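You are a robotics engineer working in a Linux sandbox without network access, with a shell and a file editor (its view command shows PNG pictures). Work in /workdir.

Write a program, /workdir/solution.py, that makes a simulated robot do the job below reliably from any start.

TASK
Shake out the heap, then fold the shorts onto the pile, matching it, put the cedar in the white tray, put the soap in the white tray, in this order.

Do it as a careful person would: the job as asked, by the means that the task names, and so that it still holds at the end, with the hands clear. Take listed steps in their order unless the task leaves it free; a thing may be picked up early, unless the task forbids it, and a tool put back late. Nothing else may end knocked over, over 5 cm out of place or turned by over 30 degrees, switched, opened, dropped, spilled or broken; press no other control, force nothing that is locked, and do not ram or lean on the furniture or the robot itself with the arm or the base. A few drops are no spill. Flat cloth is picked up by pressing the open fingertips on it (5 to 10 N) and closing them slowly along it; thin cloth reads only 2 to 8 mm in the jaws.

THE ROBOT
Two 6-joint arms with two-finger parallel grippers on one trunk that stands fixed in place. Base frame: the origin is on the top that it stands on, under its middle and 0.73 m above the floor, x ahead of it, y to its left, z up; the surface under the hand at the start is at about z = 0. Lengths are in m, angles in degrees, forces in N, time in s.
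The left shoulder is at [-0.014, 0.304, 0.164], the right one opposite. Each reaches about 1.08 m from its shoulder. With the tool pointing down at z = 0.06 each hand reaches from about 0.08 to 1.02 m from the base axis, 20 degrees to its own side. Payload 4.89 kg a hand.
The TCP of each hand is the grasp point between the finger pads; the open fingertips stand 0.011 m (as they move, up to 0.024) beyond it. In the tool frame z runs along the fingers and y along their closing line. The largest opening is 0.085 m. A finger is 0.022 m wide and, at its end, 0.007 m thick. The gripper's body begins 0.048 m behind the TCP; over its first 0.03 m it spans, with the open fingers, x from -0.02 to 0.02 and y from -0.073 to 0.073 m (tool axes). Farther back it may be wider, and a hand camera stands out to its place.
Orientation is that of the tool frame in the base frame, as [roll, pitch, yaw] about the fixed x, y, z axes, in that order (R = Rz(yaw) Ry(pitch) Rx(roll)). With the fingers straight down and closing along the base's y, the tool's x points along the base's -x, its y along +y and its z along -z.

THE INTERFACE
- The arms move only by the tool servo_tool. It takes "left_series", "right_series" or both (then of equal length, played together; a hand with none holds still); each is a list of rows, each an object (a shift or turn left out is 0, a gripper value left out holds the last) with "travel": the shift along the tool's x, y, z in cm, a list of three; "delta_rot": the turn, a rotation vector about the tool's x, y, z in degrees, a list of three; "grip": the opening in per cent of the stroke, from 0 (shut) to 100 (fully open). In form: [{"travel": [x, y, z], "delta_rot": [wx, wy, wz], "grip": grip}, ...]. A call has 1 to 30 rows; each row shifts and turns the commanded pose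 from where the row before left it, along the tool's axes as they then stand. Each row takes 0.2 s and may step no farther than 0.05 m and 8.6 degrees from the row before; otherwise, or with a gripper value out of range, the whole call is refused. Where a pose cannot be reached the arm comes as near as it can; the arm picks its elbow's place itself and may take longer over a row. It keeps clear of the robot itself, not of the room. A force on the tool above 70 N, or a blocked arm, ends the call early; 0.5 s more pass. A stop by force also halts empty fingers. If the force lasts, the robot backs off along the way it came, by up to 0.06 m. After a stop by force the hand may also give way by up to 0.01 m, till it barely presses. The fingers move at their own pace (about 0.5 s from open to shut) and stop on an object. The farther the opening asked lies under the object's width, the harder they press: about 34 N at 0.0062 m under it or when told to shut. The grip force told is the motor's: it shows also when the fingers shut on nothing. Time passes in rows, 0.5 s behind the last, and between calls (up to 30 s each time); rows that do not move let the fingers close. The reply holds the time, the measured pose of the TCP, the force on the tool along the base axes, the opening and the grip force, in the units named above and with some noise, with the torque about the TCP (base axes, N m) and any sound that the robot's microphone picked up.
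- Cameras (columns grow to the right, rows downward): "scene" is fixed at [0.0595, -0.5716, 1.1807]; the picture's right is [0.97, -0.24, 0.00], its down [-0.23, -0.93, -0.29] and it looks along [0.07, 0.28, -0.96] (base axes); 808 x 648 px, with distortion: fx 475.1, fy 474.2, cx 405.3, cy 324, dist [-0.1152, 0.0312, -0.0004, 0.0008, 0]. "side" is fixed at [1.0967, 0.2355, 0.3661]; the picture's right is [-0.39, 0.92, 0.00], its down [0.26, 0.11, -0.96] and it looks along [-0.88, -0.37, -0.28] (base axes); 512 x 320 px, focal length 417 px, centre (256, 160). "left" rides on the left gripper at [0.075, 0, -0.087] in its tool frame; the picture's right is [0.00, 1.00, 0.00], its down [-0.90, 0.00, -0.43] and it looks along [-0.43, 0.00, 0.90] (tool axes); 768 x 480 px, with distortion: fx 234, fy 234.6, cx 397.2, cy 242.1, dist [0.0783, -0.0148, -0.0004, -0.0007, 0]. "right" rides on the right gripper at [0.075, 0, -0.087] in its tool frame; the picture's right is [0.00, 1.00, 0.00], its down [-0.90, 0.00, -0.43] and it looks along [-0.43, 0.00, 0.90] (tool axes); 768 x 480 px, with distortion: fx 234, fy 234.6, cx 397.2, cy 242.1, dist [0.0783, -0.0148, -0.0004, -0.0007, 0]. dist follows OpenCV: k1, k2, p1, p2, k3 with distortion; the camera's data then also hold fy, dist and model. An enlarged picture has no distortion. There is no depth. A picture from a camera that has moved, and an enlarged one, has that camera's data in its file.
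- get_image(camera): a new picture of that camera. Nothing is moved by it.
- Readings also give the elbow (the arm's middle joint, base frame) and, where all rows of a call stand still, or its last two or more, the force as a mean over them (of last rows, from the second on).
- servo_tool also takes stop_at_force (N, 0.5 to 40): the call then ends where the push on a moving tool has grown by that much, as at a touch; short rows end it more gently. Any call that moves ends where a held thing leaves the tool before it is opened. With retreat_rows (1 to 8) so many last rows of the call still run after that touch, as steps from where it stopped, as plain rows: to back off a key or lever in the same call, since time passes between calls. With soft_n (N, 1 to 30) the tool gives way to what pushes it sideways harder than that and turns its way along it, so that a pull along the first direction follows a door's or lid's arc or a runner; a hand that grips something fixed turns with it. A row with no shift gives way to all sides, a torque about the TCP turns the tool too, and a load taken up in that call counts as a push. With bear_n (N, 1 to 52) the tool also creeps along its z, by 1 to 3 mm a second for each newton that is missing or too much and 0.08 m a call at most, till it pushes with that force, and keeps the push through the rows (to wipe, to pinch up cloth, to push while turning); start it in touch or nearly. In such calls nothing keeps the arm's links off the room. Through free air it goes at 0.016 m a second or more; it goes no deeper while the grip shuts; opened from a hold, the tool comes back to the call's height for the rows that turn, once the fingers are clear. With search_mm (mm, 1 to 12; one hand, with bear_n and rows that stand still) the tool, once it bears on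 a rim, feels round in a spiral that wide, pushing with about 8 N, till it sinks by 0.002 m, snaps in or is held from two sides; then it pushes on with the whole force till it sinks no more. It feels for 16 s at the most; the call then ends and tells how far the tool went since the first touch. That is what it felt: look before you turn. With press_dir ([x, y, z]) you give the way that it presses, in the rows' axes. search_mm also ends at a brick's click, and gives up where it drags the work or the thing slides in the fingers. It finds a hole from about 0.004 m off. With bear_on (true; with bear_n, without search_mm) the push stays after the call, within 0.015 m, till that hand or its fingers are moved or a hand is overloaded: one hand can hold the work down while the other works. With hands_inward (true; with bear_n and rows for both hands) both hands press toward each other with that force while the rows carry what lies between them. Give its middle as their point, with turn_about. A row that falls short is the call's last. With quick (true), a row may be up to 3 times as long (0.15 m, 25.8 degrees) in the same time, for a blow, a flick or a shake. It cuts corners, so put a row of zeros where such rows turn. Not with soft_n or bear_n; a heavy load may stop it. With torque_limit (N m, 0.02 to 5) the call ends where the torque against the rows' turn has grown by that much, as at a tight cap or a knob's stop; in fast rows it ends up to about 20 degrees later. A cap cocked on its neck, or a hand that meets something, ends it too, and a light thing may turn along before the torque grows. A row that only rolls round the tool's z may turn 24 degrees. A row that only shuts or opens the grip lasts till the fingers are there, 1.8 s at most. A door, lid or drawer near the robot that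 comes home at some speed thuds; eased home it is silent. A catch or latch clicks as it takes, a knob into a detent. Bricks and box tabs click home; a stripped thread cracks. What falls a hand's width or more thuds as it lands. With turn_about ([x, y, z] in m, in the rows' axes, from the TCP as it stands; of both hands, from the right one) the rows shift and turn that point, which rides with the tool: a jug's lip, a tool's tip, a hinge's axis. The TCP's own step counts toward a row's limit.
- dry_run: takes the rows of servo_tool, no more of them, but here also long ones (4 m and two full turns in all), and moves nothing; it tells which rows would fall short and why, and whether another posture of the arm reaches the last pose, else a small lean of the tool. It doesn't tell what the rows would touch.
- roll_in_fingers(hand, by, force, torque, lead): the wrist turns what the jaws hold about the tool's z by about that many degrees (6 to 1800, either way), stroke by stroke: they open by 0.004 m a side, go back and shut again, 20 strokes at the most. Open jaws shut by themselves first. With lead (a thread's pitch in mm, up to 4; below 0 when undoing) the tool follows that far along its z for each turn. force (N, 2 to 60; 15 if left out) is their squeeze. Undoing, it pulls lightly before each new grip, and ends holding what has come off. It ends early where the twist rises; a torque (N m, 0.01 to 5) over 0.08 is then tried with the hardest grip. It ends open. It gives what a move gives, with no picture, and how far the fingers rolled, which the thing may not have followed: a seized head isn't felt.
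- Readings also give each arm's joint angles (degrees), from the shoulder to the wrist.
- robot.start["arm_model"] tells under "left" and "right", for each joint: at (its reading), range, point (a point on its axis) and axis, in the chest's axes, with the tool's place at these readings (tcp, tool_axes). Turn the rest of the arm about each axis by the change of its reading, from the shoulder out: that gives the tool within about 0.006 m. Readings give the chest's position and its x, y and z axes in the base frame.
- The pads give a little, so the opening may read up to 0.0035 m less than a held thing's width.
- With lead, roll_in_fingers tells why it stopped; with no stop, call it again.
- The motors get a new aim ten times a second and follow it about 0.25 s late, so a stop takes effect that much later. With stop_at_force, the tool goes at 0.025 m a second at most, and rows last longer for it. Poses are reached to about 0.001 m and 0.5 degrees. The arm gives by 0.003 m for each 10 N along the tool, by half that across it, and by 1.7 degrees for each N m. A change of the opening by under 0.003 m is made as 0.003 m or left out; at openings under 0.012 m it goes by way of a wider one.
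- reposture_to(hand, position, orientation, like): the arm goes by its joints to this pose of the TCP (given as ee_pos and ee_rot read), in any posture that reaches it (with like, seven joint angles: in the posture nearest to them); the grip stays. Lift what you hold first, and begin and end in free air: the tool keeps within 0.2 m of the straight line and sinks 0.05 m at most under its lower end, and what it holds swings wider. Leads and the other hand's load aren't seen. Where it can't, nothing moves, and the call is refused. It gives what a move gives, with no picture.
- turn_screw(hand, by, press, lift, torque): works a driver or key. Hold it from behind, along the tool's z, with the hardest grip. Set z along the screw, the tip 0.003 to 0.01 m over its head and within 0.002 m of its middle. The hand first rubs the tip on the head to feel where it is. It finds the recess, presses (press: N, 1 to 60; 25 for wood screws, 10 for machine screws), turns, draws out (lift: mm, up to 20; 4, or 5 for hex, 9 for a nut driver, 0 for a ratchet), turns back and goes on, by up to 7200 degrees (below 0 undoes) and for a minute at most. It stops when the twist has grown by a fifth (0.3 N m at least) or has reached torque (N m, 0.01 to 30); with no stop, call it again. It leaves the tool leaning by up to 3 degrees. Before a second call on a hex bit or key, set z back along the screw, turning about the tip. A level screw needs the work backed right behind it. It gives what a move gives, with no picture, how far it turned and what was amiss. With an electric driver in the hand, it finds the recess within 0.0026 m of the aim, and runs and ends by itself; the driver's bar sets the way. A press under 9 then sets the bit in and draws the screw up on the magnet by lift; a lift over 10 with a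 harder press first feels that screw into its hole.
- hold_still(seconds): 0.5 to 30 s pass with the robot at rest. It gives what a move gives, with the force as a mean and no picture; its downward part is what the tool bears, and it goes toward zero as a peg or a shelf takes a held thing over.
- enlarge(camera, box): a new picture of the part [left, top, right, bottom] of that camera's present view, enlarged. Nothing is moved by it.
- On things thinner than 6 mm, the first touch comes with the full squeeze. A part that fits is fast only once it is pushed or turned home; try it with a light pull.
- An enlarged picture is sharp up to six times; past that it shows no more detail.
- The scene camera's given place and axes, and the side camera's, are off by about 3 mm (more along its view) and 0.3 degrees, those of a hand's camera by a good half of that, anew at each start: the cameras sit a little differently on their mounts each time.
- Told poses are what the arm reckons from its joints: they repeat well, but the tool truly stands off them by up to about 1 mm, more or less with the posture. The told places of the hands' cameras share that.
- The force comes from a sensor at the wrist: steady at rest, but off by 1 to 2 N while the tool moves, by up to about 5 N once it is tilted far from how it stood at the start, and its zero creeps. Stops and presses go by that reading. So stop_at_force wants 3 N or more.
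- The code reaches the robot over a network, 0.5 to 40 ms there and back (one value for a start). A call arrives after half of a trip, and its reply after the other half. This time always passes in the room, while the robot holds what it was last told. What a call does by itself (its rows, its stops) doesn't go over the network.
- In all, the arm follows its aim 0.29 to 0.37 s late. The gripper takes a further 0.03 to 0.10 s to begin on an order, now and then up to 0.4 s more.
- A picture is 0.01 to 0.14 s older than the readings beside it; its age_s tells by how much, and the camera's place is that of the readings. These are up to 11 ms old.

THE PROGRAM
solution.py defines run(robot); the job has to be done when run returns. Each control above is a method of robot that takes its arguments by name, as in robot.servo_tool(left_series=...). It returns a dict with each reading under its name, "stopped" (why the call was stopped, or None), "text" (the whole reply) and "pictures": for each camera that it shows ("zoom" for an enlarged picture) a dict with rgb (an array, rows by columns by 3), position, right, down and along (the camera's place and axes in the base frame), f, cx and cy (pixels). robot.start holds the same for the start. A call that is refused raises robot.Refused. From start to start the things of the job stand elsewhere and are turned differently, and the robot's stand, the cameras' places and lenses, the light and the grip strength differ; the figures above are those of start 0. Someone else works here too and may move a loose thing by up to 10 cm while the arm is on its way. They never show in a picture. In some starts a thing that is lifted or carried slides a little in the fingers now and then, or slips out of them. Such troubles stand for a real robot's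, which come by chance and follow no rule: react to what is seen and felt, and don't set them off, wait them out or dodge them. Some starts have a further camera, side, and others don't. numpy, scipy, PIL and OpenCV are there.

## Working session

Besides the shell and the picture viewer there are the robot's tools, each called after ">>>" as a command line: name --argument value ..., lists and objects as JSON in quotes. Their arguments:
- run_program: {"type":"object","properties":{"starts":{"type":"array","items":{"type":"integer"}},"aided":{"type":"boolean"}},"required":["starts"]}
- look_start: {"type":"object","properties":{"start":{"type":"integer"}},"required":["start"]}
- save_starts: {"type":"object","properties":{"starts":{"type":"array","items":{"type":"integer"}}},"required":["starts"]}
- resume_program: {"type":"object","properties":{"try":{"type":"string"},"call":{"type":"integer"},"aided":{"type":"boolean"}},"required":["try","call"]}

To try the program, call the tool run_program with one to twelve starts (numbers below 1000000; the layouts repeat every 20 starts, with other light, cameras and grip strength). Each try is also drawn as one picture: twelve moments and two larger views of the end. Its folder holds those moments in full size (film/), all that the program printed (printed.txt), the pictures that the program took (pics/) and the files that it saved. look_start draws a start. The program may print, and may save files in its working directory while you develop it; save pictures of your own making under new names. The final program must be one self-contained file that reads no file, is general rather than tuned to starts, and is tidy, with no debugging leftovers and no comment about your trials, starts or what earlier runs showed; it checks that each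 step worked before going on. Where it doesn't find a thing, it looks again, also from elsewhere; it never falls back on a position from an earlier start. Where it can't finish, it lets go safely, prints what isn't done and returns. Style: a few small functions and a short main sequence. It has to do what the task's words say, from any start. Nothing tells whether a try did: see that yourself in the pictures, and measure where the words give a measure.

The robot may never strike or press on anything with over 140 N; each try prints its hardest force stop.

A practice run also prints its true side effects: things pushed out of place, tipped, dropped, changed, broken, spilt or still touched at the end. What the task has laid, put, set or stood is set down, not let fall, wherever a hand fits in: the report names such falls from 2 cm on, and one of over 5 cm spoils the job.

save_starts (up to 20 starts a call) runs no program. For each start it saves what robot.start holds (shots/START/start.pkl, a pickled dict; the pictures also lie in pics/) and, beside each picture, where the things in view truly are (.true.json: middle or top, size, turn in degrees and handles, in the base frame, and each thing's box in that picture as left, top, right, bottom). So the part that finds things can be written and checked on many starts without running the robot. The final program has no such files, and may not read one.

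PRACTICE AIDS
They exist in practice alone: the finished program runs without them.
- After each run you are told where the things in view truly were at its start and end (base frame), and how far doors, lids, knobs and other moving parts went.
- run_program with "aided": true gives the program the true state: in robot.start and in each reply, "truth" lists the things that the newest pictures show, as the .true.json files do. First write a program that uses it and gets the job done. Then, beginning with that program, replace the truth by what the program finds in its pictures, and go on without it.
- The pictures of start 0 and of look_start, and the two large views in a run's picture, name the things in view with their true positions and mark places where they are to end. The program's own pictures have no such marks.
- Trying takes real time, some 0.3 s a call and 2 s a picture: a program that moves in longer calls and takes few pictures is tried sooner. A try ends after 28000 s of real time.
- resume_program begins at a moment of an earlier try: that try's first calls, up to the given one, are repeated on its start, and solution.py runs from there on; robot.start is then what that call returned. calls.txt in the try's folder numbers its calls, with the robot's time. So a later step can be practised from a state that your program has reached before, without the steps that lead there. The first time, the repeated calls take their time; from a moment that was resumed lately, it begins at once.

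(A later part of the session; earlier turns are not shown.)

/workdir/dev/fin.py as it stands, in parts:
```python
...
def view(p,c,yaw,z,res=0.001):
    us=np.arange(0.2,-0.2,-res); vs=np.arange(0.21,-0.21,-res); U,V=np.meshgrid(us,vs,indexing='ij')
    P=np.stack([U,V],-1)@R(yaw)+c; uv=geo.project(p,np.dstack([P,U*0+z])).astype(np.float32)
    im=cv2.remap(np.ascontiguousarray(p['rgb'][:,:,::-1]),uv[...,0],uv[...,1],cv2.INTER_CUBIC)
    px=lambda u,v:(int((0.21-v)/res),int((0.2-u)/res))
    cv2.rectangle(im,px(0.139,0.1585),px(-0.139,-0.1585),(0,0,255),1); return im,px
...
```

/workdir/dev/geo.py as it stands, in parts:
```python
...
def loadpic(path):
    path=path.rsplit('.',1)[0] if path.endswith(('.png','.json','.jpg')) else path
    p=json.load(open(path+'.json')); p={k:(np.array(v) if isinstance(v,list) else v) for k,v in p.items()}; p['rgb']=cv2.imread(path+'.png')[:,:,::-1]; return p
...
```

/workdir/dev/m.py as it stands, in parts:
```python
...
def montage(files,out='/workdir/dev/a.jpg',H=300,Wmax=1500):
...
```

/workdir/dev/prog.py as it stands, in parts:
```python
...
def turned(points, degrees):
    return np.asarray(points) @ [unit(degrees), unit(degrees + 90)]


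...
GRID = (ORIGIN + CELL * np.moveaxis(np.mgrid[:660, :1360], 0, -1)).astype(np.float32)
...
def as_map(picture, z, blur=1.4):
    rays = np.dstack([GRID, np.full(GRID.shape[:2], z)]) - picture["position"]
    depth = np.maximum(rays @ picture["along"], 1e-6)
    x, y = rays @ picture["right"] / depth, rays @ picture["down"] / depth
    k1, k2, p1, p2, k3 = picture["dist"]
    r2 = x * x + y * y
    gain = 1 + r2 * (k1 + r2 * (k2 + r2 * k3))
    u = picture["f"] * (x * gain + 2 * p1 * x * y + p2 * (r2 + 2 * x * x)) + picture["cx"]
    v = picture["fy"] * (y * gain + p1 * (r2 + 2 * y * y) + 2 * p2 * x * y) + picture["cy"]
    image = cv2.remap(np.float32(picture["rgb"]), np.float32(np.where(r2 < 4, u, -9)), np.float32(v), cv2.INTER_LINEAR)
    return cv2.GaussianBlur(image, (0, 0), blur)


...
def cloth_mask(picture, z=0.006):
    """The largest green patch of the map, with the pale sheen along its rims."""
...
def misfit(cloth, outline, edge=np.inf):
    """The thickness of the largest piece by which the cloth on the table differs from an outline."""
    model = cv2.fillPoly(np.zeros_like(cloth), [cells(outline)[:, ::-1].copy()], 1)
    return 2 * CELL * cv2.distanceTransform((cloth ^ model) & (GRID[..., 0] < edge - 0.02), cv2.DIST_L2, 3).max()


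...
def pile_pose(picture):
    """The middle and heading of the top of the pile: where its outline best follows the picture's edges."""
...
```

```bash
cd /workdir && sed -n 500,565p solution.py; ls; ls runs 2>/dev/null | tail -20; cat dev/fin.py
```

```text
            with suppress(Trouble):
                clear_hands(arms)
        if stage == "folded":
            return
    raise Trouble("they would not come to lie neatly")


# ---------------------------------------------------------------- cedar and soap

def find(arms, *names):
    """The footprints of the named things, looking from further places until all have been seen."""
    found = dict.fromkeys(names)
    for x, y, z in (0.52, 0.12, 0.24), (0.53, 0.0, 0.14), (0.53, 0.23, 0.14), (0.42, -0.08, 0.24), (0.42, 0.28, 0.24):
        arms.move(left=[(x, y, z, 0, -15, 0)], grip=100)
        picture = arms.picture("left")
        found = {name: found[name] or footprint(picture, name) for name in names}
        if all(found.values()):
            return found.values()
    raise Trouble("not in view: " + ", ".join(name for name in names if not found[name]))


def pick(arms, name, spot, yaw, twist):
    """Grip a small thing low down with the left hand, after a last look from just above it."""
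    opening = (THINGS[name][0][1] + 0.014) / 0.00085
    for _ in range(3):
        arms.move(left=[(*spot, 0.095, yaw, 0, 0)], grip=opening)
        aim, (spot, yaw) = spot, footprint(arms.picture("left"), name, spot, 0.12) or (spot, yaw)
        if np.linalg.norm(spot - aim) < 0.01:
            break
    arms.move(left=[(*spot, 0.075, yaw + twist, 0, 0)])
    if arms.touch_down("left", 0.062) > 0.038:
        raise Trouble(f"the fingers did not get round the {name}")
    arms.move(left=[raised(arms.pose("left"), 0.011)])
    arms.grip(["left"], 0)
    if arms.width("left") < 0.012:
        raise Trouble(f"the fingers missed the {name}")


def put_in_tray(arms, name, side):
    """Set a thing down in the tray's left (side 1) or right (side -1) half, and look that it is there."""
    for attempt in range(7):
        (spot, yaw), (tray, tray_yaw) = find(arms, name, "tray")
        if all(abs(turned(spot - tray, -tray_yaw)) < [0.02, 0.045]):
            return
        try:
            pick(arms, name, spot, yaw, -90 if attempt % 3 == 2 else 0)
            over = raised(arms.pose("left"), 0.048)
            arms.carry(left=[over, (*tray + turned((0, 0.024 * side), tray_yaw), over[2], tray_yaw, 0, 0)])
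            arms.touch_down("left", 0.06)
        except Trouble as trouble:
            print(f"Trying again ({trouble}).")
        arms.let_go(["left"], min(100, (arms.width("left") + 0.008) / 0.00085))
    raise Trouble("it would not stay in the tray")


def run(robot):
    arms = Arms(robot)
    steps = [("shaking out the shorts and folding them onto the pile", fold_shorts),
             ("putting the cedar in the tray", lambda arms: put_in_tray(arms, "cedar", 1)),
             ("putting the soap in the tray", lambda arms: put_in_tray(arms, "soap", -1))]
    for number, (_, step) in enumerate(steps):
        try:
            step(arms)
        except Trouble as trouble:
            print(f"Stopped ({trouble}). Not done:", "; ".join(name for name, _ in steps[number:]))
            return
dev
pics
runs
shots
solution.py
start0
025_start103
025_start104
025_start105
025_start106
025_start107
025_start108
025_start109
025_start110
025_start111
026_start100
026_start102
026_start108
026_start112
026_start113
026_start114
026_start115
026_start116
026_start117
026_start118
026_start119
"""fin.py RUNDIR...: final fold in the pile's frame"""
import sys,glob,json,numpy as np,cv2,geo,m,re
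def R(a): a=np.radians(a); return np.array([[np.cos(a),np.sin(a)],[-np.sin(a),np.cos(a)]])
def view(p,c,yaw,z,res=0.001):
    us=np.arange(0.2,-0.2,-res); vs=np.arange(0.21,-0.21,-res); U,V=np.meshgrid(us,vs,indexing='ij')
    P=np.stack([U,V],-1)@R(yaw)+c; uv=geo.project(p,np.dstack([P,U*0+z])).astype(np.float32)
    im=cv2.remap(np.ascontiguousarray(p['rgb'][:,:,::-1]),uv[...,0],uv[...,1],cv2.INTER_CUBIC)
    px=lambda u,v:(int((0.21-v)/res),int((0.2-u)/res))
    cv2.rectangle(im,px(0.139,0.1585),px(-0.139,-0.1585),(0,0,255),1); return im,px
if __name__=='__main__':
  ims=[]
  for d in sys.argv[1:]:
    d='/workdir/runs/'+d
    calls=[l for l in open(d+'/log.txt') if l.startswith('#') and 'get_i' in l]
    pics=[f for f in sorted(glob.glob(d+'/pics/*.png')) if '/000_' not in f]
    for c,f in zip(calls,pics):
        if 'matches_pile' not in c and not('find_pile' in c and not ims): continue
        T=json.load(open(d+'/truth_%03d.json'%int(c.split()[0][1:])))
        pile=[x for g in sorted(glob.glob(d+'/truth_*.json')) for x in json.load(open(g)) if x['name'].startswith('folded') and x['centre'][2]>0.025][-1]
        cen,yaw=np.array(pile['centre'][:2]),pile['yaw']-90
        im,px=view(geo.loadpic(f),cen,yaw,0.055 if 'matches' in c else 0.036)
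        if 'matches' in c:
            g=[x for x in T if 'green' in x['name']][0]; loc=lambda P:((np.array(P)[...,:2]-cen)@R(yaw).T)
            print(d[-11:],'corners',loc(g['corners']).round(3).tolist(),'own',loc(g['own_corners']).round(3).tolist(),'neck',loc(g['neck']).round(3),'top',g['top_z'],'open',g['lies_open'])
            for q in loc(g['corners']): cv2.circle(im,px(*q),3,(255,0,0),-1)
        cv2.putText(im,d[-11:],(4,14),0,0.5,(0,255,255),1); ims.append(im)
  m.montage(ims,H=350)
```

>>> run_program --starts '[200,205,210,215]'

```text
start 200: the program ran to its end; ended at 847 s after 343 calls; force stops 0; side effects: none; picture: runs/027_start200/film.png
truly, at the start (base frame, m): green shorts middle [0.299, -0.319, 0.033], its own corners (two of the hem, then the upper outer ends) [[0.253, -0.309, 0.001], [0.262, -0.438, 0.001], [0.367, -0.437, 0.006], [0.392, -0.289, 0.002]], the middle of its top edge [0.319, -0.395, 0.001], 18% lying open; cedar middle [0.481, -0.028, 0.02], turned 100.0 degrees; cedar dish top [0.467, 0.186, 0.012], turned 94.0 degrees; soap middle [0.476, 0.052, 0.018], turned 85.0 degrees; folded orange shorts middle [0.264, 0.082, 0.032], turned 95.0 degrees; folded orange shorts middle [0.283, 0.082, 0.016], turned 92.0 degrees; linen board middle [0.317, 0.082, 0.004], turned 94.0 degrees; white tray middle [0.467, 0.186, 0.017], turned 94.0 degrees
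truly, at the end (base frame, m): green shorts middle [0.286, 0.069, 0.052], its own corners (two of the hem, then the upper outer ends) [[0.213, 0.212, 0.041], [0.191, 0.227, 0.063], [0.153, 0.099, 0.049], [0.181, 0.091, 0.083]], the middle of its top edge [0.161, -0.069, 0.061], 28% lying open; cedar middle [0.464, 0.216, 0.024], turned -175.0 degrees; cedar dish top [0.468, 0.186, 0.012], turned 94.0 degrees; soap middle [0.466, 0.161, 0.022], turned 93.0 degrees; white tray middle [0.468, 0.186, 0.017], turned 94.0 degrees; linen board middle [0.317, 0.082, 0.004], turned 94.0 degrees; folded orange shorts middle [0.266, 0.082, 0.032], turned 95.0 degrees; folded orange shorts middle [0.283, 0.082, 0.016], turned 92.0 degrees
On the pile: edges off by 1.3 cm, size by 1.5 cm, outline by 3.6 cm.
Trying again (the right hand holds nothing).
Trying again (the right hand holds nothing).
Trying again (the right hand holds nothing).
Trying again (the right hand holds nothing).
Trying again (the right hand holds nothing).
Trying again (the right hand holds nothing).
Trying again (the right hand holds nothing).
On the pile: edges off by 1.4 cm, size by 1.0 cm, outline by 2.9 cm.
Trying again (the fingers did not get round the cedar).
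Trying again (the fingers did not get round the cedar).

start 205: the program ran to its end; ended at 1110 s after 485 calls; force stops 0; side effects: none; picture: runs/027_start205/film.png
truly, at the start (base frame, m): green shorts middle [0.311, -0.311, 0.033], its own corners (two of the hem, then the upper outer ends) [[0.357, -0.321, 0.001], [0.348, -0.192, 0.001], [0.243, -0.193, 0.006], [0.218, -0.341, 0.002]], the middle of its top edge [0.291, -0.235, 0.001], 18% lying open; cedar middle [0.491, 0.022, 0.02], turned 102.0 degrees; cedar dish top [0.469, 0.236, 0.012], turned 96.0 degrees; soap middle [0.483, 0.102, 0.018], turned 87.0 degrees; folded orange shorts middle [0.271, 0.124, 0.032], turned 97.0 degrees; folded orange shorts middle [0.289, 0.124, 0.016], turned 95.0 degrees; linen board middle [0.323, 0.126, 0.004], turned 96.0 degrees
truly, at the end (base frame, m): green shorts middle [0.317, -0.365, 0.005], its own corners (two of the hem, then the upper outer ends) [[0.101, -0.672, 0.015], [0.152, -0.077, 0.03], [0.5, -0.151, 0.004], [0.546, -0.522, 0.018]], the middle of its top edge [0.529, -0.344, 0.008], 68% lying open; cedar middle [0.491, 0.022, 0.02], turned 102.0 degrees; cedar dish top [0.469, 0.236, 0.012], turned 96.0 degrees; soap middle [0.483, 0.102, 0.018], turned 87.0 degrees; white tray middle [0.469, 0.236, 0.017], turned 96.0 degrees; linen board middle [0.323, 0.126, 0.004], turned 96.0 degrees; folded orange shorts middle [0.271, 0.124, 0.032], turned 97.0 degrees; folded orange shorts middle [0.289, 0.124, 0.016], turned 95.0 degrees
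Trying again (the right hand holds nothing).
Trying again (the right hand holds nothing).
On the pile: edges off by 2.3 cm, size by 0.9 cm, outline by 3.5 cm.
Trying again (the right hand holds nothing).
Trying again (the right hand holds nothing).
Trying again (the right hand holds nothing).
Trying again (the right hand holds nothing).
Trying again (the right hand holds nothing).
Trying again (the right hand holds nothing).
Trying again (the right hand holds nothing).
Trying again (the right hand holds nothing).
Trying again (the right hand holds nothing).
Trying again (the right hand holds nothing).
Trying again (the right hand holds nothing).
Trying again (the right hand holds nothing).
Trying again (the right hand holds nothing).
Trying again (the right hand holds nothing).
Trying again (the right hand holds nothing).
Trying again (the right hand holds nothing).
Trying again (the right hand holds nothing).
Trying again (the right hand holds nothing).
Trying again (the right hand holds nothing).
Trying again (the right hand holds nothing).
Trying again (the right hand holds nothing).
Trying again (the right hand holds nothing).
Trying again (the right hand holds nothing).
Stopped (they would not come to lie neatly). Not done: shaking out the shorts and folding them onto the pile; putting the cedar in the tray; putting the soap in the tray

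start 210: the program ran to its end; ended at 588 s after 243 calls; force stops 0; side effects: none; picture: runs/027_start210/film.png
truly, at the start (base frame, m): green shorts middle [0.311, -0.311, 0.033], its own corners (two of the hem, then the upper outer ends) [[0.357, -0.321, 0.001], [0.348, -0.192, 0.001], [0.243, -0.193, 0.006], [0.218, -0.341, 0.002]], the middle of its top edge [0.291, -0.235, 0.001], 18% lying open; cedar middle [0.466, 0.025, 0.02], turned 92.0 degrees; cedar dish top [0.48, 0.24, 0.012], turned 86.0 degrees; soap middle [0.471, 0.105, 0.018], turned 77.0 degrees; white tray middle [0.48, 0.24, 0.017], turned 86.0 degrees; linen board middle [0.317, 0.156, 0.004], turned 86.0 degrees; folded orange shorts middle [0.266, 0.163, 0.032], turned 87.0 degrees
truly, at the end (base frame, m): green shorts middle [0.281, 0.142, 0.052], its own corners (two of the hem, then the upper outer ends) [[0.193, 0.287, 0.048], [0.234, 0.301, 0.057], [0.157, 0.185, 0.089], [0.157, 0.19, 0.05]], the middle of its top edge [0.131, 0.029, 0.044], 30% lying open; cedar middle [0.482, 0.269, 0.024], turned 177.0 degrees; cedar dish top [0.481, 0.24, 0.012], turned 86.0 degrees; soap middle [0.476, 0.217, 0.022], turned 86.0 degrees; white tray middle [0.481, 0.24, 0.017], turned 86.0 degrees; linen board middle [0.317, 0.156, 0.004], turned 86.0 degrees; folded orange shorts middle [0.266, 0.163, 0.032], turned 87.0 degrees; folded orange shorts middle [0.286, 0.16, 0.016], turned 85.0 degrees
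Trying again (the right hand holds nothing).
Trying again (the right hand holds nothing).
On the pile: edges off by 0.6 cm, size by 0.4 cm, outline by 2.1 cm.
Trying again (the fingers did not get round the cedar).
Trying again (the fingers did not get round the cedar).

start 215: the program ran to its end; ended at 1041 s after 387 calls; force stops 0; side effects: none; picture: runs/027_start215/film.png
truly, at the start (base frame, m): green shorts middle [0.311, -0.311, 0.033], its own corners (two of the hem, then the upper outer ends) [[0.357, -0.321, 0.001], [0.348, -0.192, 0.001], [0.243, -0.193, 0.006], [0.218, -0.341, 0.002]], the middle of its top edge [0.291, -0.235, 0.001], 18% lying open; cedar middle [0.483, 0.063, 0.02], turned 102.0 degrees; cedar dish top [0.462, 0.277, 0.012], turned 96.0 degrees; soap middle [0.475, 0.142, 0.018], turned 87.0 degrees; folded orange shorts middle [0.263, 0.165, 0.032], turned 97.0 degrees; folded orange shorts middle [0.281, 0.165, 0.016], turned 94.0 degrees; linen board middle [0.315, 0.167, 0.004], turned 96.0 degrees
truly, at the end (base frame, m): green shorts middle [0.28, 0.147, 0.052], its own corners (two of the hem, then the upper outer ends) [[0.208, 0.301, 0.05], [0.156, 0.273, 0.044], [0.179, 0.193, 0.049], [0.155, 0.166, 0.096]], the middle of its top edge [0.143, 0.018, 0.04], 30% lying open; cedar middle [0.46, 0.301, 0.024], turned 96.0 degrees; cedar dish top [0.462, 0.275, 0.012], turned 96.0 degrees; soap middle [0.463, 0.25, 0.022], turned 96.0 degrees; white tray middle [0.462, 0.275, 0.017], turned 96.0 degrees; linen board middle [0.315, 0.167, 0.004], turned 96.0 degrees; folded orange shorts middle [0.263, 0.165, 0.032], turned 97.0 degrees; folded orange shorts middle [0.281, 0.165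, 0.016], turned 94.0 degrees
Trying again (the right hand holds nothing).
Trying again (the right hand holds nothing).
On the pile: edges off by 1.2 cm, size by 0.4 cm, outline by 3.6 cm.
On the pile: edges off by 1.5 cm, size by 0.1 cm, outline by 2.9 cm.
On the pile: edges off by 1.0 cm, size by 0.6 cm, outline by 2.8 cm.
```

```bash
cd /workdir; ls runs/027_start205 runs/027_start205/pics | head -100; wc -l runs/027_start205/calls.txt; head -50 runs/027_start205/calls.txt
```

```text
runs/027_start205:
calls.txt
film
film.png
pics
printed.txt
solution.py

runs/027_start205/pics:
000_left.json
000_left.png
000_right.json
000_right.png
000_scene.json
000_scene.png
000_side.json
000_side.png
002_right.json
002_right.png
004_right.json
004_right.png
017_right.json
017_right.png
026_left.json
026_left.png
041_right.json
041_right.png
057_right.json
057_right.png
071_right.json
071_right.png
084_right.json
084_right.png
095_right.json
095_right.png
105_right.json
105_right.png
113_left.json
113_left.png
126_right.json
126_right.png
139_right.json
139_right.png
152_right.json
152_right.png
163_right.json
163_right.png
176_right.json
176_right.png
183_left.json
183_left.png
195_right.json
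195_right.png
202_left.json
202_left.png
214_right.json
214_right.png
226_right.json
226_right.png
238_right.json
238_right.png
249_right.json
249_right.png
251_left.json
251_left.png
265_left.json
265_left.png
268_right.json
268_right.png
281_right.json
281_right.png
287_left.json
287_left.png
299_right.json
299_right.png
311_right.json
311_right.png
317_left.json
317_left.png
329_right.json
329_right.png
338_right.json
338_right.png
348_right.json
348_right.png
357_right.json
357_right.png
366_right.json
366_right.png
376_right.json
376_right.png
385_right.json
385_right.png
394_right.json
394_right.png
404_right.json
404_right.png
413_right.json
413_right.png
422_right.json
485 runs/027_start205/calls.txt
1 2.2 s servo_tool
2 2.2 s get_image
3 3.1 s servo_tool
4 3.1 s get_image
5 5.9 s servo_tool
6 8.1 s servo_tool
7 13.3 s servo_tool
8 15.6 s servo_tool
9 20.2 s servo_tool
10 21.2 s servo_tool
11 22.2 s servo_tool
12 26.1 s servo_tool
13 26.1 s get_image
14 28.8 s servo_tool
15 32.0 s servo_tool
16 38.3 s servo_tool
17 40.6 s servo_tool
18 45.6 s servo_tool
19 45.6 s get_image
20 47.9 s servo_tool
21 55.3 s servo_tool
22 59.2 s servo_tool
23 62.2 s servo_tool
24 66.8 s servo_tool
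25 70.8 s servo_tool
26 72.0 s servo_tool
27 73.9 s servo_tool
28 76.0 s servo_tool
29 78.2 s servo_tool
30 78.3 s get_image
31 81.8 s servo_tool
32 85.6 s servo_tool
33 89.0 s servo_tool
34 92.0 s servo_tool
35 96.9 s servo_tool
36 100.9 s servo_tool
37 102.1 s servo_tool
38 104.0 s servo_tool
39 106.0 s servo_tool
40 109.0 s servo_tool
41 109.0 s get_image
42 113.5 s servo_tool
43 116.3 s servo_tool
44 119.2 s servo_tool
45 122.2 s servo_tool
46 126.0 s servo_tool
47 129.6 s servo_tool
48 130.6 s servo_tool
49 131.7 s servo_tool
50 133.8 s servo_tool
```

View /workdir/runs/027_start200/film.png

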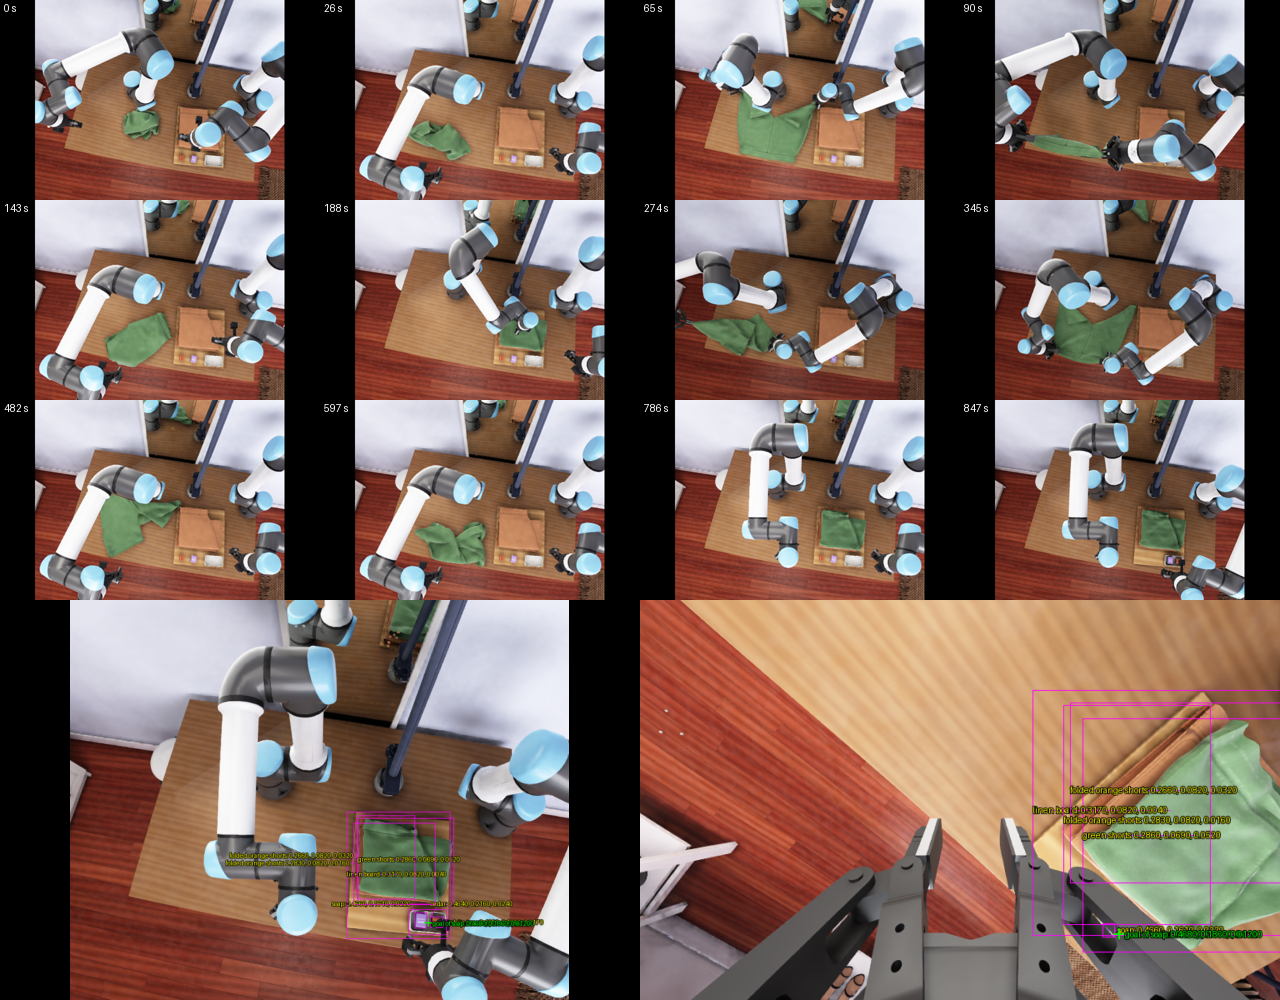

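```bash
cd /workdir/dev && cat m.py | head -40; ls ../runs/027_start205/pics/*.png | tail -42 | xargs -n1 basename | tr '\n' ' '; python3 m.py -h 200 $(ls ../runs/027_start205/pics/*_right.png | tail -30)
```

```text
#!/usr/bin/env python3
"""m.py RUN [-h H] [from [to]] | files"""
import sys,cv2,numpy as np,os,glob
def montage(files,out='/workdir/dev/a.jpg',H=300,Wmax=1500):
    rows=[[]]
    for f in files:
        x=cv2.imread(f) if isinstance(f,str) else f
        x=cv2.resize(x,(int(x.shape[1]*H/x.shape[0]),H),interpolation=cv2.INTER_AREA)
        if isinstance(f,str): cv2.putText(x,os.path.basename(f)[:-4],(4,16),0,0.55,(0,255,255),2)
        if sum(i.shape[1] for i in rows[-1])+x.shape[1]>Wmax and rows[-1]: rows.append([])
        rows[-1].append(x)
    r=[np.hstack(a) for a in rows]; W=max(x.shape[1] for x in r)
    cv2.imwrite(out,np.vstack([np.pad(x,((0,0),(0,W-x.shape[1]),(0,0))) for x in r]),[1,88])
def rundir(n): return sorted(glob.glob('/workdir/runs/%03d_*'%int(n)))[0]
if __name__=='__main__':
    if os.path.exists('/workdir/dev/a.jpg'): os.remove('/workdir/dev/a.jpg')
    a=sys.argv[1:]; H=300
    if '-h' in a: i=a.index('-h'); H=int(a[i+1]); del a[i:i+2]
    if a[0].isdigit():
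        fs=sorted(glob.glob(rundir(a[0])+'/pics/*.png'))
        num=lambda f:int(os.path.basename(f)[:3])
        if len(a)>1 and ',' in a[1]: fs=[f for f in fs if num(f) in [int(x) for x in a[1].split(',') if x]]
        else:
            lo=int(a[1]) if len(a)>1 else 1; hi=int(a[2]) if len(a)>2 else 999
            fs=[f for f in fs if lo<=num(f)<=hi]
        a=fs
    montage([f for f in a if os.path.exists(f)],H=H)
139_right.png 152_right.png 163_right.png 176_right.png 183_left.png 195_right.png 202_left.png 214_right.png 226_right.png 238_right.png 249_right.png 251_left.png 265_left.png 268_right.png 281_right.png 287_left.png 299_right.png 311_right.png 317_left.png 329_right.png 338_right.png 348_right.png 357_right.png 366_right.png 376_right.png 385_right.png 394_right.png 404_right.png 413_right.png 422_right.png 432_right.png 441_right.png 450_right.png 460_right.png 469_right.png 478_right.png 487_right.png 497_right.png 506_right.png 515_right.png 524_right.png 534_right.png 
```

View /workdir/dev/a.jpg

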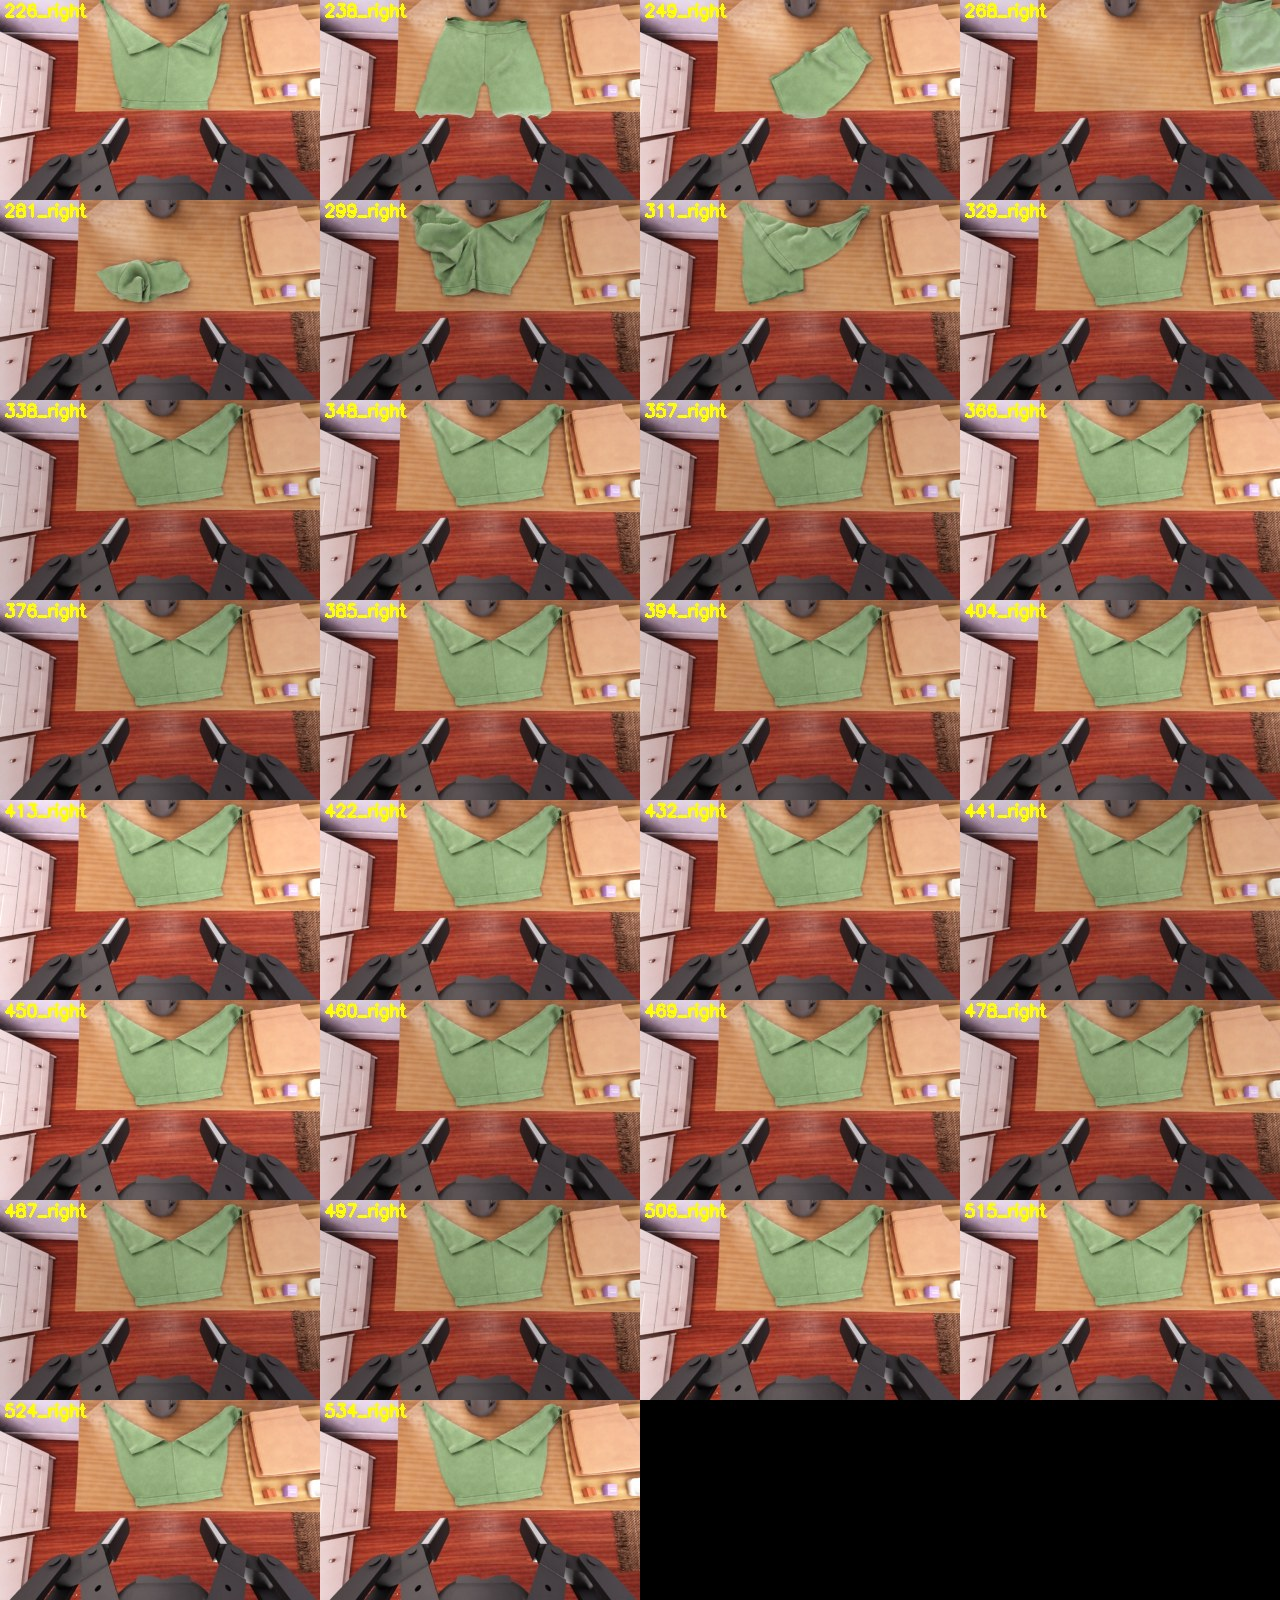

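```bash
cd /workdir/dev && cat > seq.py <<'E'
"""seq.py RUNDIR: all the looks of a run as maps"""
import sys,glob,os,numpy as np,cv2,geo,m,prog
ims=[]
for d in sys.argv[1:]:
    for f in sorted(glob.glob('/workdir/runs/'+d+'/pics/*.png')):
        n=os.path.basename(f)[:-4]
        if n.startswith('000') or n.startswith('002'): continue
        p=geo.loadpic(f)
        if p['position'][2]<0.4 and 'left' in n and p['position'][1]>-0.1 and p['position'][2]<0.36: continue
        M=np.uint8(prog.as_map(p,0.006,0.8).clip(0,255))[::-1,::-1,::-1]
        M=M[:, 160:].copy() if 'left' in n and p['position'][1]>-0.1 else M[:,560:].copy()
        if M.shape[1]>800: M=M[:,:800].copy()
        cv2.putText(M,n,(8,50),0,1.8,(0,255,255),4); ims.append(M)
m.montage(ims,H=155)
E
python3 seq.py 027_start200
```

```text
(no output)
```

View /workdir/dev/a.jpg

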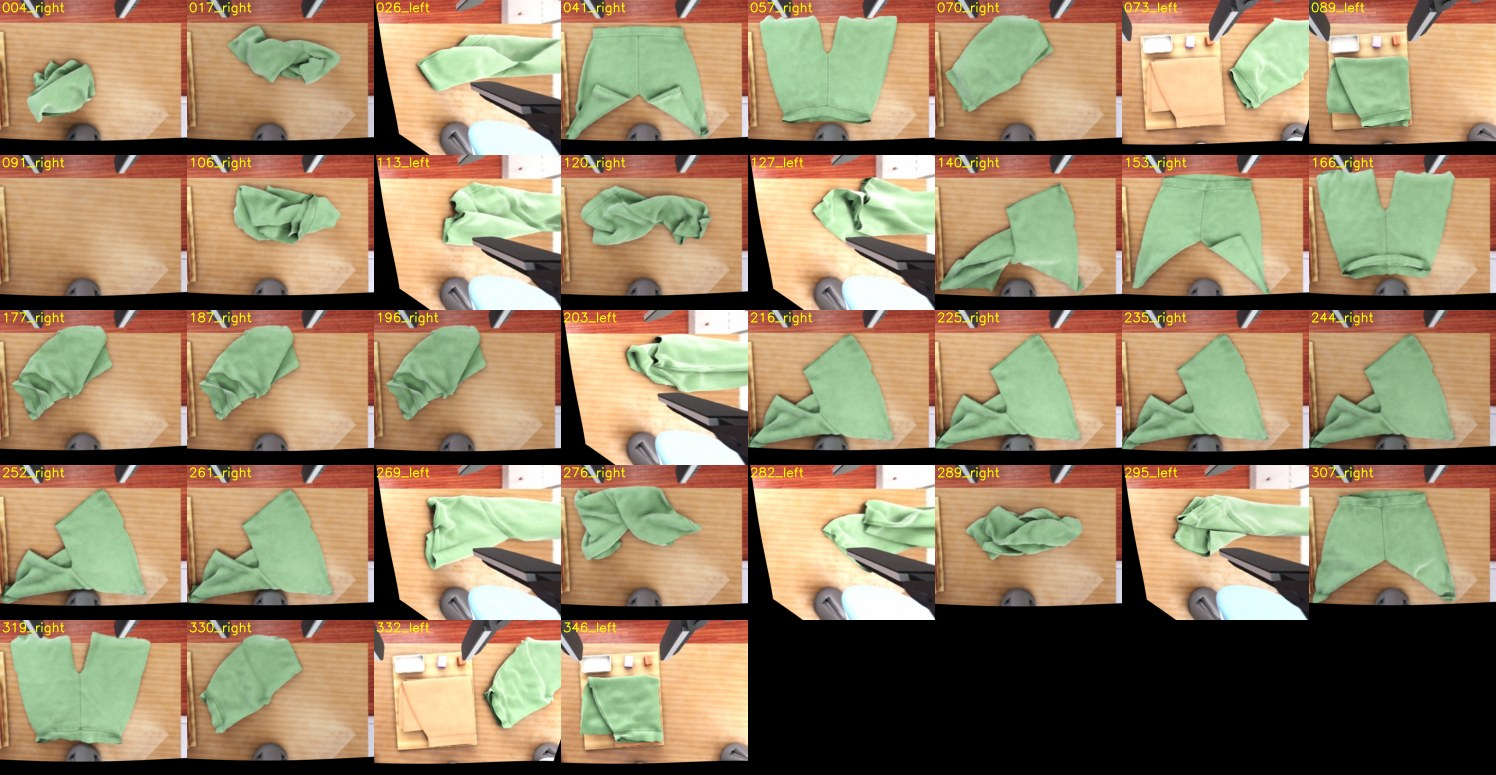

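```bash
cd /workdir/dev && python3 seq.py 027_start210 027_start215 && cp a.jpg b.jpg; cat > fin2.py <<'E'
"""fin2.py RUNDIR...: each look at the pile in the pile's frame (vision pose)"""
import sys,glob,os,numpy as np,cv2,geo,m,prog,fin
ims=[]
for d in sys.argv[1:]:
    pose=None
    for f in sorted(glob.glob('/workdir/runs/'+d+'/pics/*_left.png'))[1:]:
        p=geo.loadpic(f)
        if not(p['position'][2]>0.38 and p['position'][1]>0 and p['position'][0]<0.36): continue
        try: c=prog.cloth_mask(p,0.055); on=prog.GRID[c>0][:,1].mean()>-0.02
        except prog.Trouble: on=False
        if not on:
            pose=prog.pile_pose(p)
            if not ims: ims.append(fin.view(p,*pose,0.036)[0])
            continue
        im,px=fin.view(p,*pose,0.055)
        e=np.percentile(prog.turned(prog.GRID[c>0]-pose[0],-pose[1]),[0.05,99.95],axis=0)
        print(d,os.path.basename(f),'pile',pose[0].round(3),pose[1],'u',e[:,0].round(3),'v',e[:,1].round(3),'outline',round(prog.misfit(c,pose[0]+prog.turned(prog.FOLDED,pose[1])),3))
        cv2.putText(im,d[-11:]+' '+os.path.basename(f)[:3],(4,14),0,0.5,(0,255,255),1); ims.append(im)
m.montage(ims,H=350)
E
python3 fin2.py 027_start200 027_start205 027_start210 027_start215
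```

```text
027_start200 089_left.png pile [0.264 0.082] 5 u [-0.132  0.147] v [-0.159  0.162] outline 0.036
027_start200 346_left.png pile [0.265 0.082] 6 u [-0.119  0.149] v [-0.157  0.16 ] outline 0.029
027_start205 265_left.png pile [0.27  0.125] 7 u [-0.14   0.137] v [-0.171  0.126] outline 0.035
027_start210 241_left.png pile [0.265 0.166] -2 u [-0.131  0.139] v [-0.163  0.147] outline 0.021
027_start215 209_left.png pile [0.262 0.165] 7 u [-0.134  0.135] v [-0.169  0.141] outline 0.036
027_start215 282_left.png pile [0.262 0.165] 7 u [-0.137  0.134] v [-0.171  0.134] outline 0.029
027_start215 413_left.png pile [0.262 0.165] 7 u [-0.133  0.138] v [-0.162  0.139] outline 0.028
```

View /workdir/dev/b.jpg

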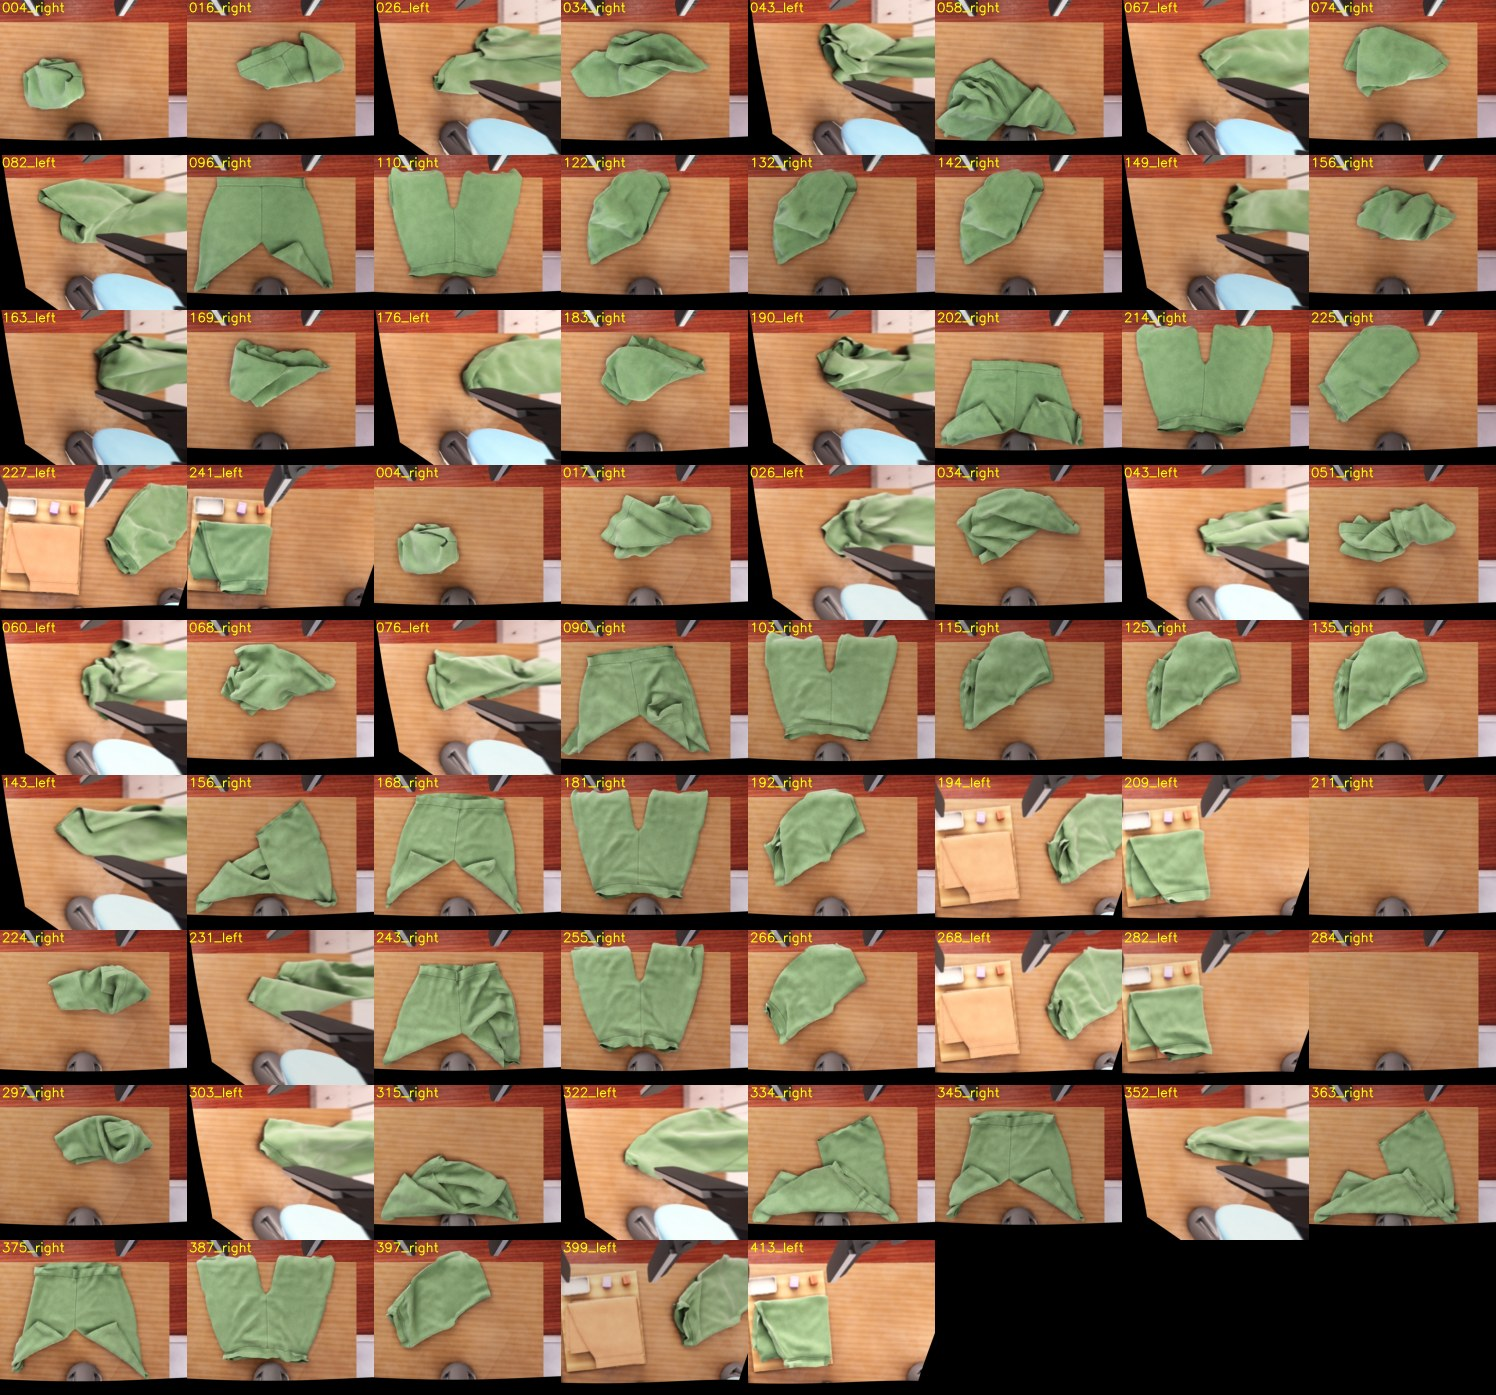

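View /workdir/dev/a.jpg

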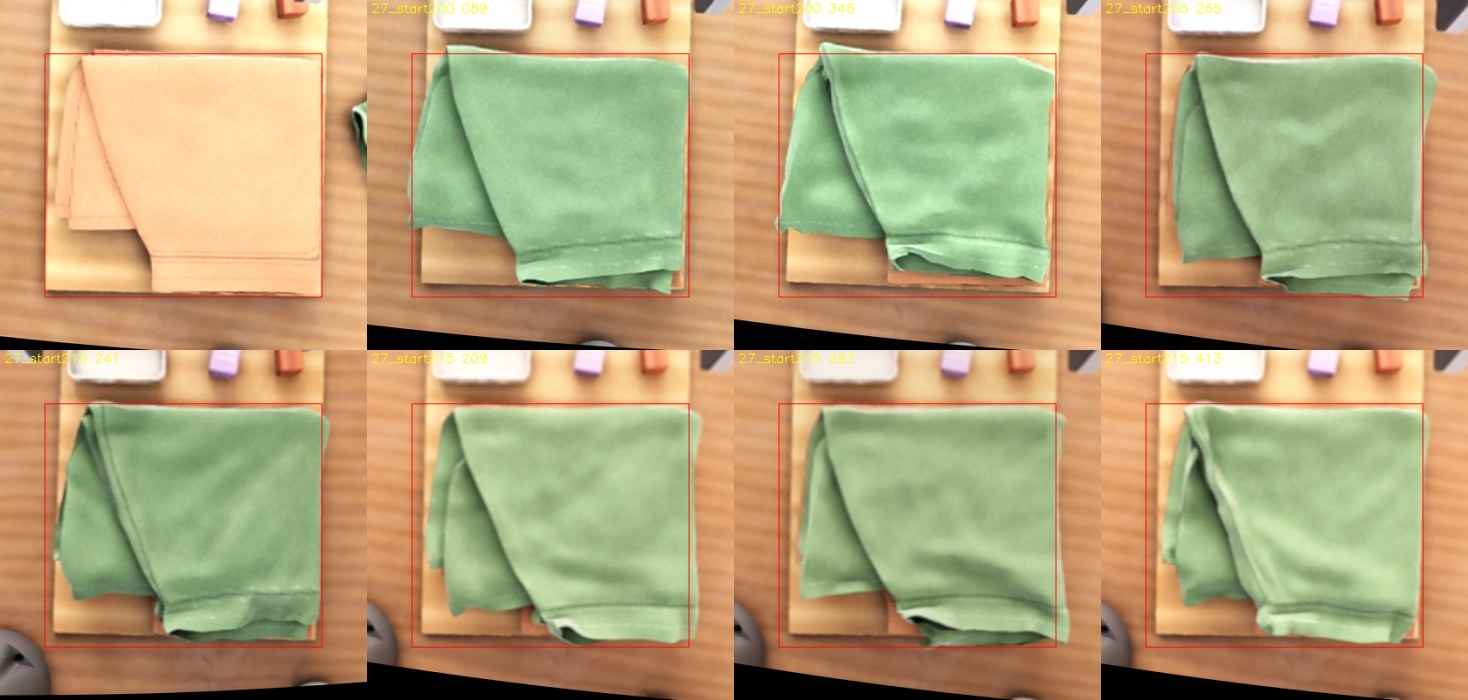

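```bash
cd /workdir && sed -n 440,462p runs/027_start205/calls.txt; echo; tail -48 runs/027_start210/calls.txt | awk '{printf "%s %s %s | ", $1,$2,$4}'; ls runs/027_start210/pics/*.png | tail -16 | xargs -n1 basename | tr '\n' ' '; cd dev; python3 m.py -h 300 $(ls ../runs/027_start210/pics/*.png | tail -12 | head -6) $(ls ../runs/027_start200/pics/*.png | tail -11 | head -3) $(ls ../runs/027_start215/pics/*.png | tail -6 | head -3)
```

```text
440 1034.7 s servo_tool
441 1037.7 s servo_tool
442 1037.7 s get_image
443 1041.0 s servo_tool
444 1042.4 s servo_tool
445 1043.4 s servo_tool
446 1045.8 s servo_tool
447 1047.0 s servo_tool
448 1048.0 s servo_tool
449 1050.2 s servo_tool
450 1052.6 s servo_tool
451 1052.6 s get_image
452 1055.0 s servo_tool
453 1056.4 s servo_tool
454 1057.4 s servo_tool
455 1059.8 s servo_tool
456 1061.0 s servo_tool
457 1062.0 s servo_tool
458 1064.2 s servo_tool
459 1067.3 s servo_tool
460 1067.3 s get_image
461 1070.5 s servo_tool
462 1071.8 s servo_tool

196 526.1 servo_tool | 197 530.9 servo_tool | 198 532.7 servo_tool | 199 532.7 get_image | 200 534.5 servo_tool | 201 534.5 get_image | 202 536.6 servo_tool | 203 536.6 get_image | 204 537.8 servo_tool | 205 539.6 servo_tool | 206 540.6 servo_tool | 207 541.6 servo_tool | 208 543.0 servo_tool | 209 543.0 get_image | 210 544.9 servo_tool | 211 544.9 get_image | 212 546.1 servo_tool | 213 548.1 servo_tool | 214 549.1 servo_tool | 215 550.1 servo_tool | 216 551.5 servo_tool | 217 551.5 get_image | 218 553.4 servo_tool | 219 553.5 get_image | 220 556.8 servo_tool | 221 559.5 servo_tool | 222 560.3 servo_tool | 223 561.3 servo_tool | 224 564.3 servo_tool | 225 567.0 servo_tool | 226 568.0 servo_tool | 227 569.0 servo_tool | 228 570.6 servo_tool | 229 570.6 get_image | 230 572.0 servo_tool | 231 572.0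 get_image | 232 574.0 servo_tool | 233 574.1 get_image | 234 575.1 servo_tool | 235 578.0 servo_tool | 236 578.8 servo_tool | 237 580.4 servo_tool | 238 582.1 servo_tool | 239 584.8 servo_tool | 240 585.8 servo_tool | 241 586.8 servo_tool | 242 588.2 servo_tool | 243 588.2 get_image | 190_left.png 202_right.png 214_right.png 225_right.png 227_left.png 241_left.png 243_left.png 245_left.png 252_left.png 254_left.png 260_left.png 262_left.png 273_left.png 275_left.png 277_left.png 287_left.png 
```

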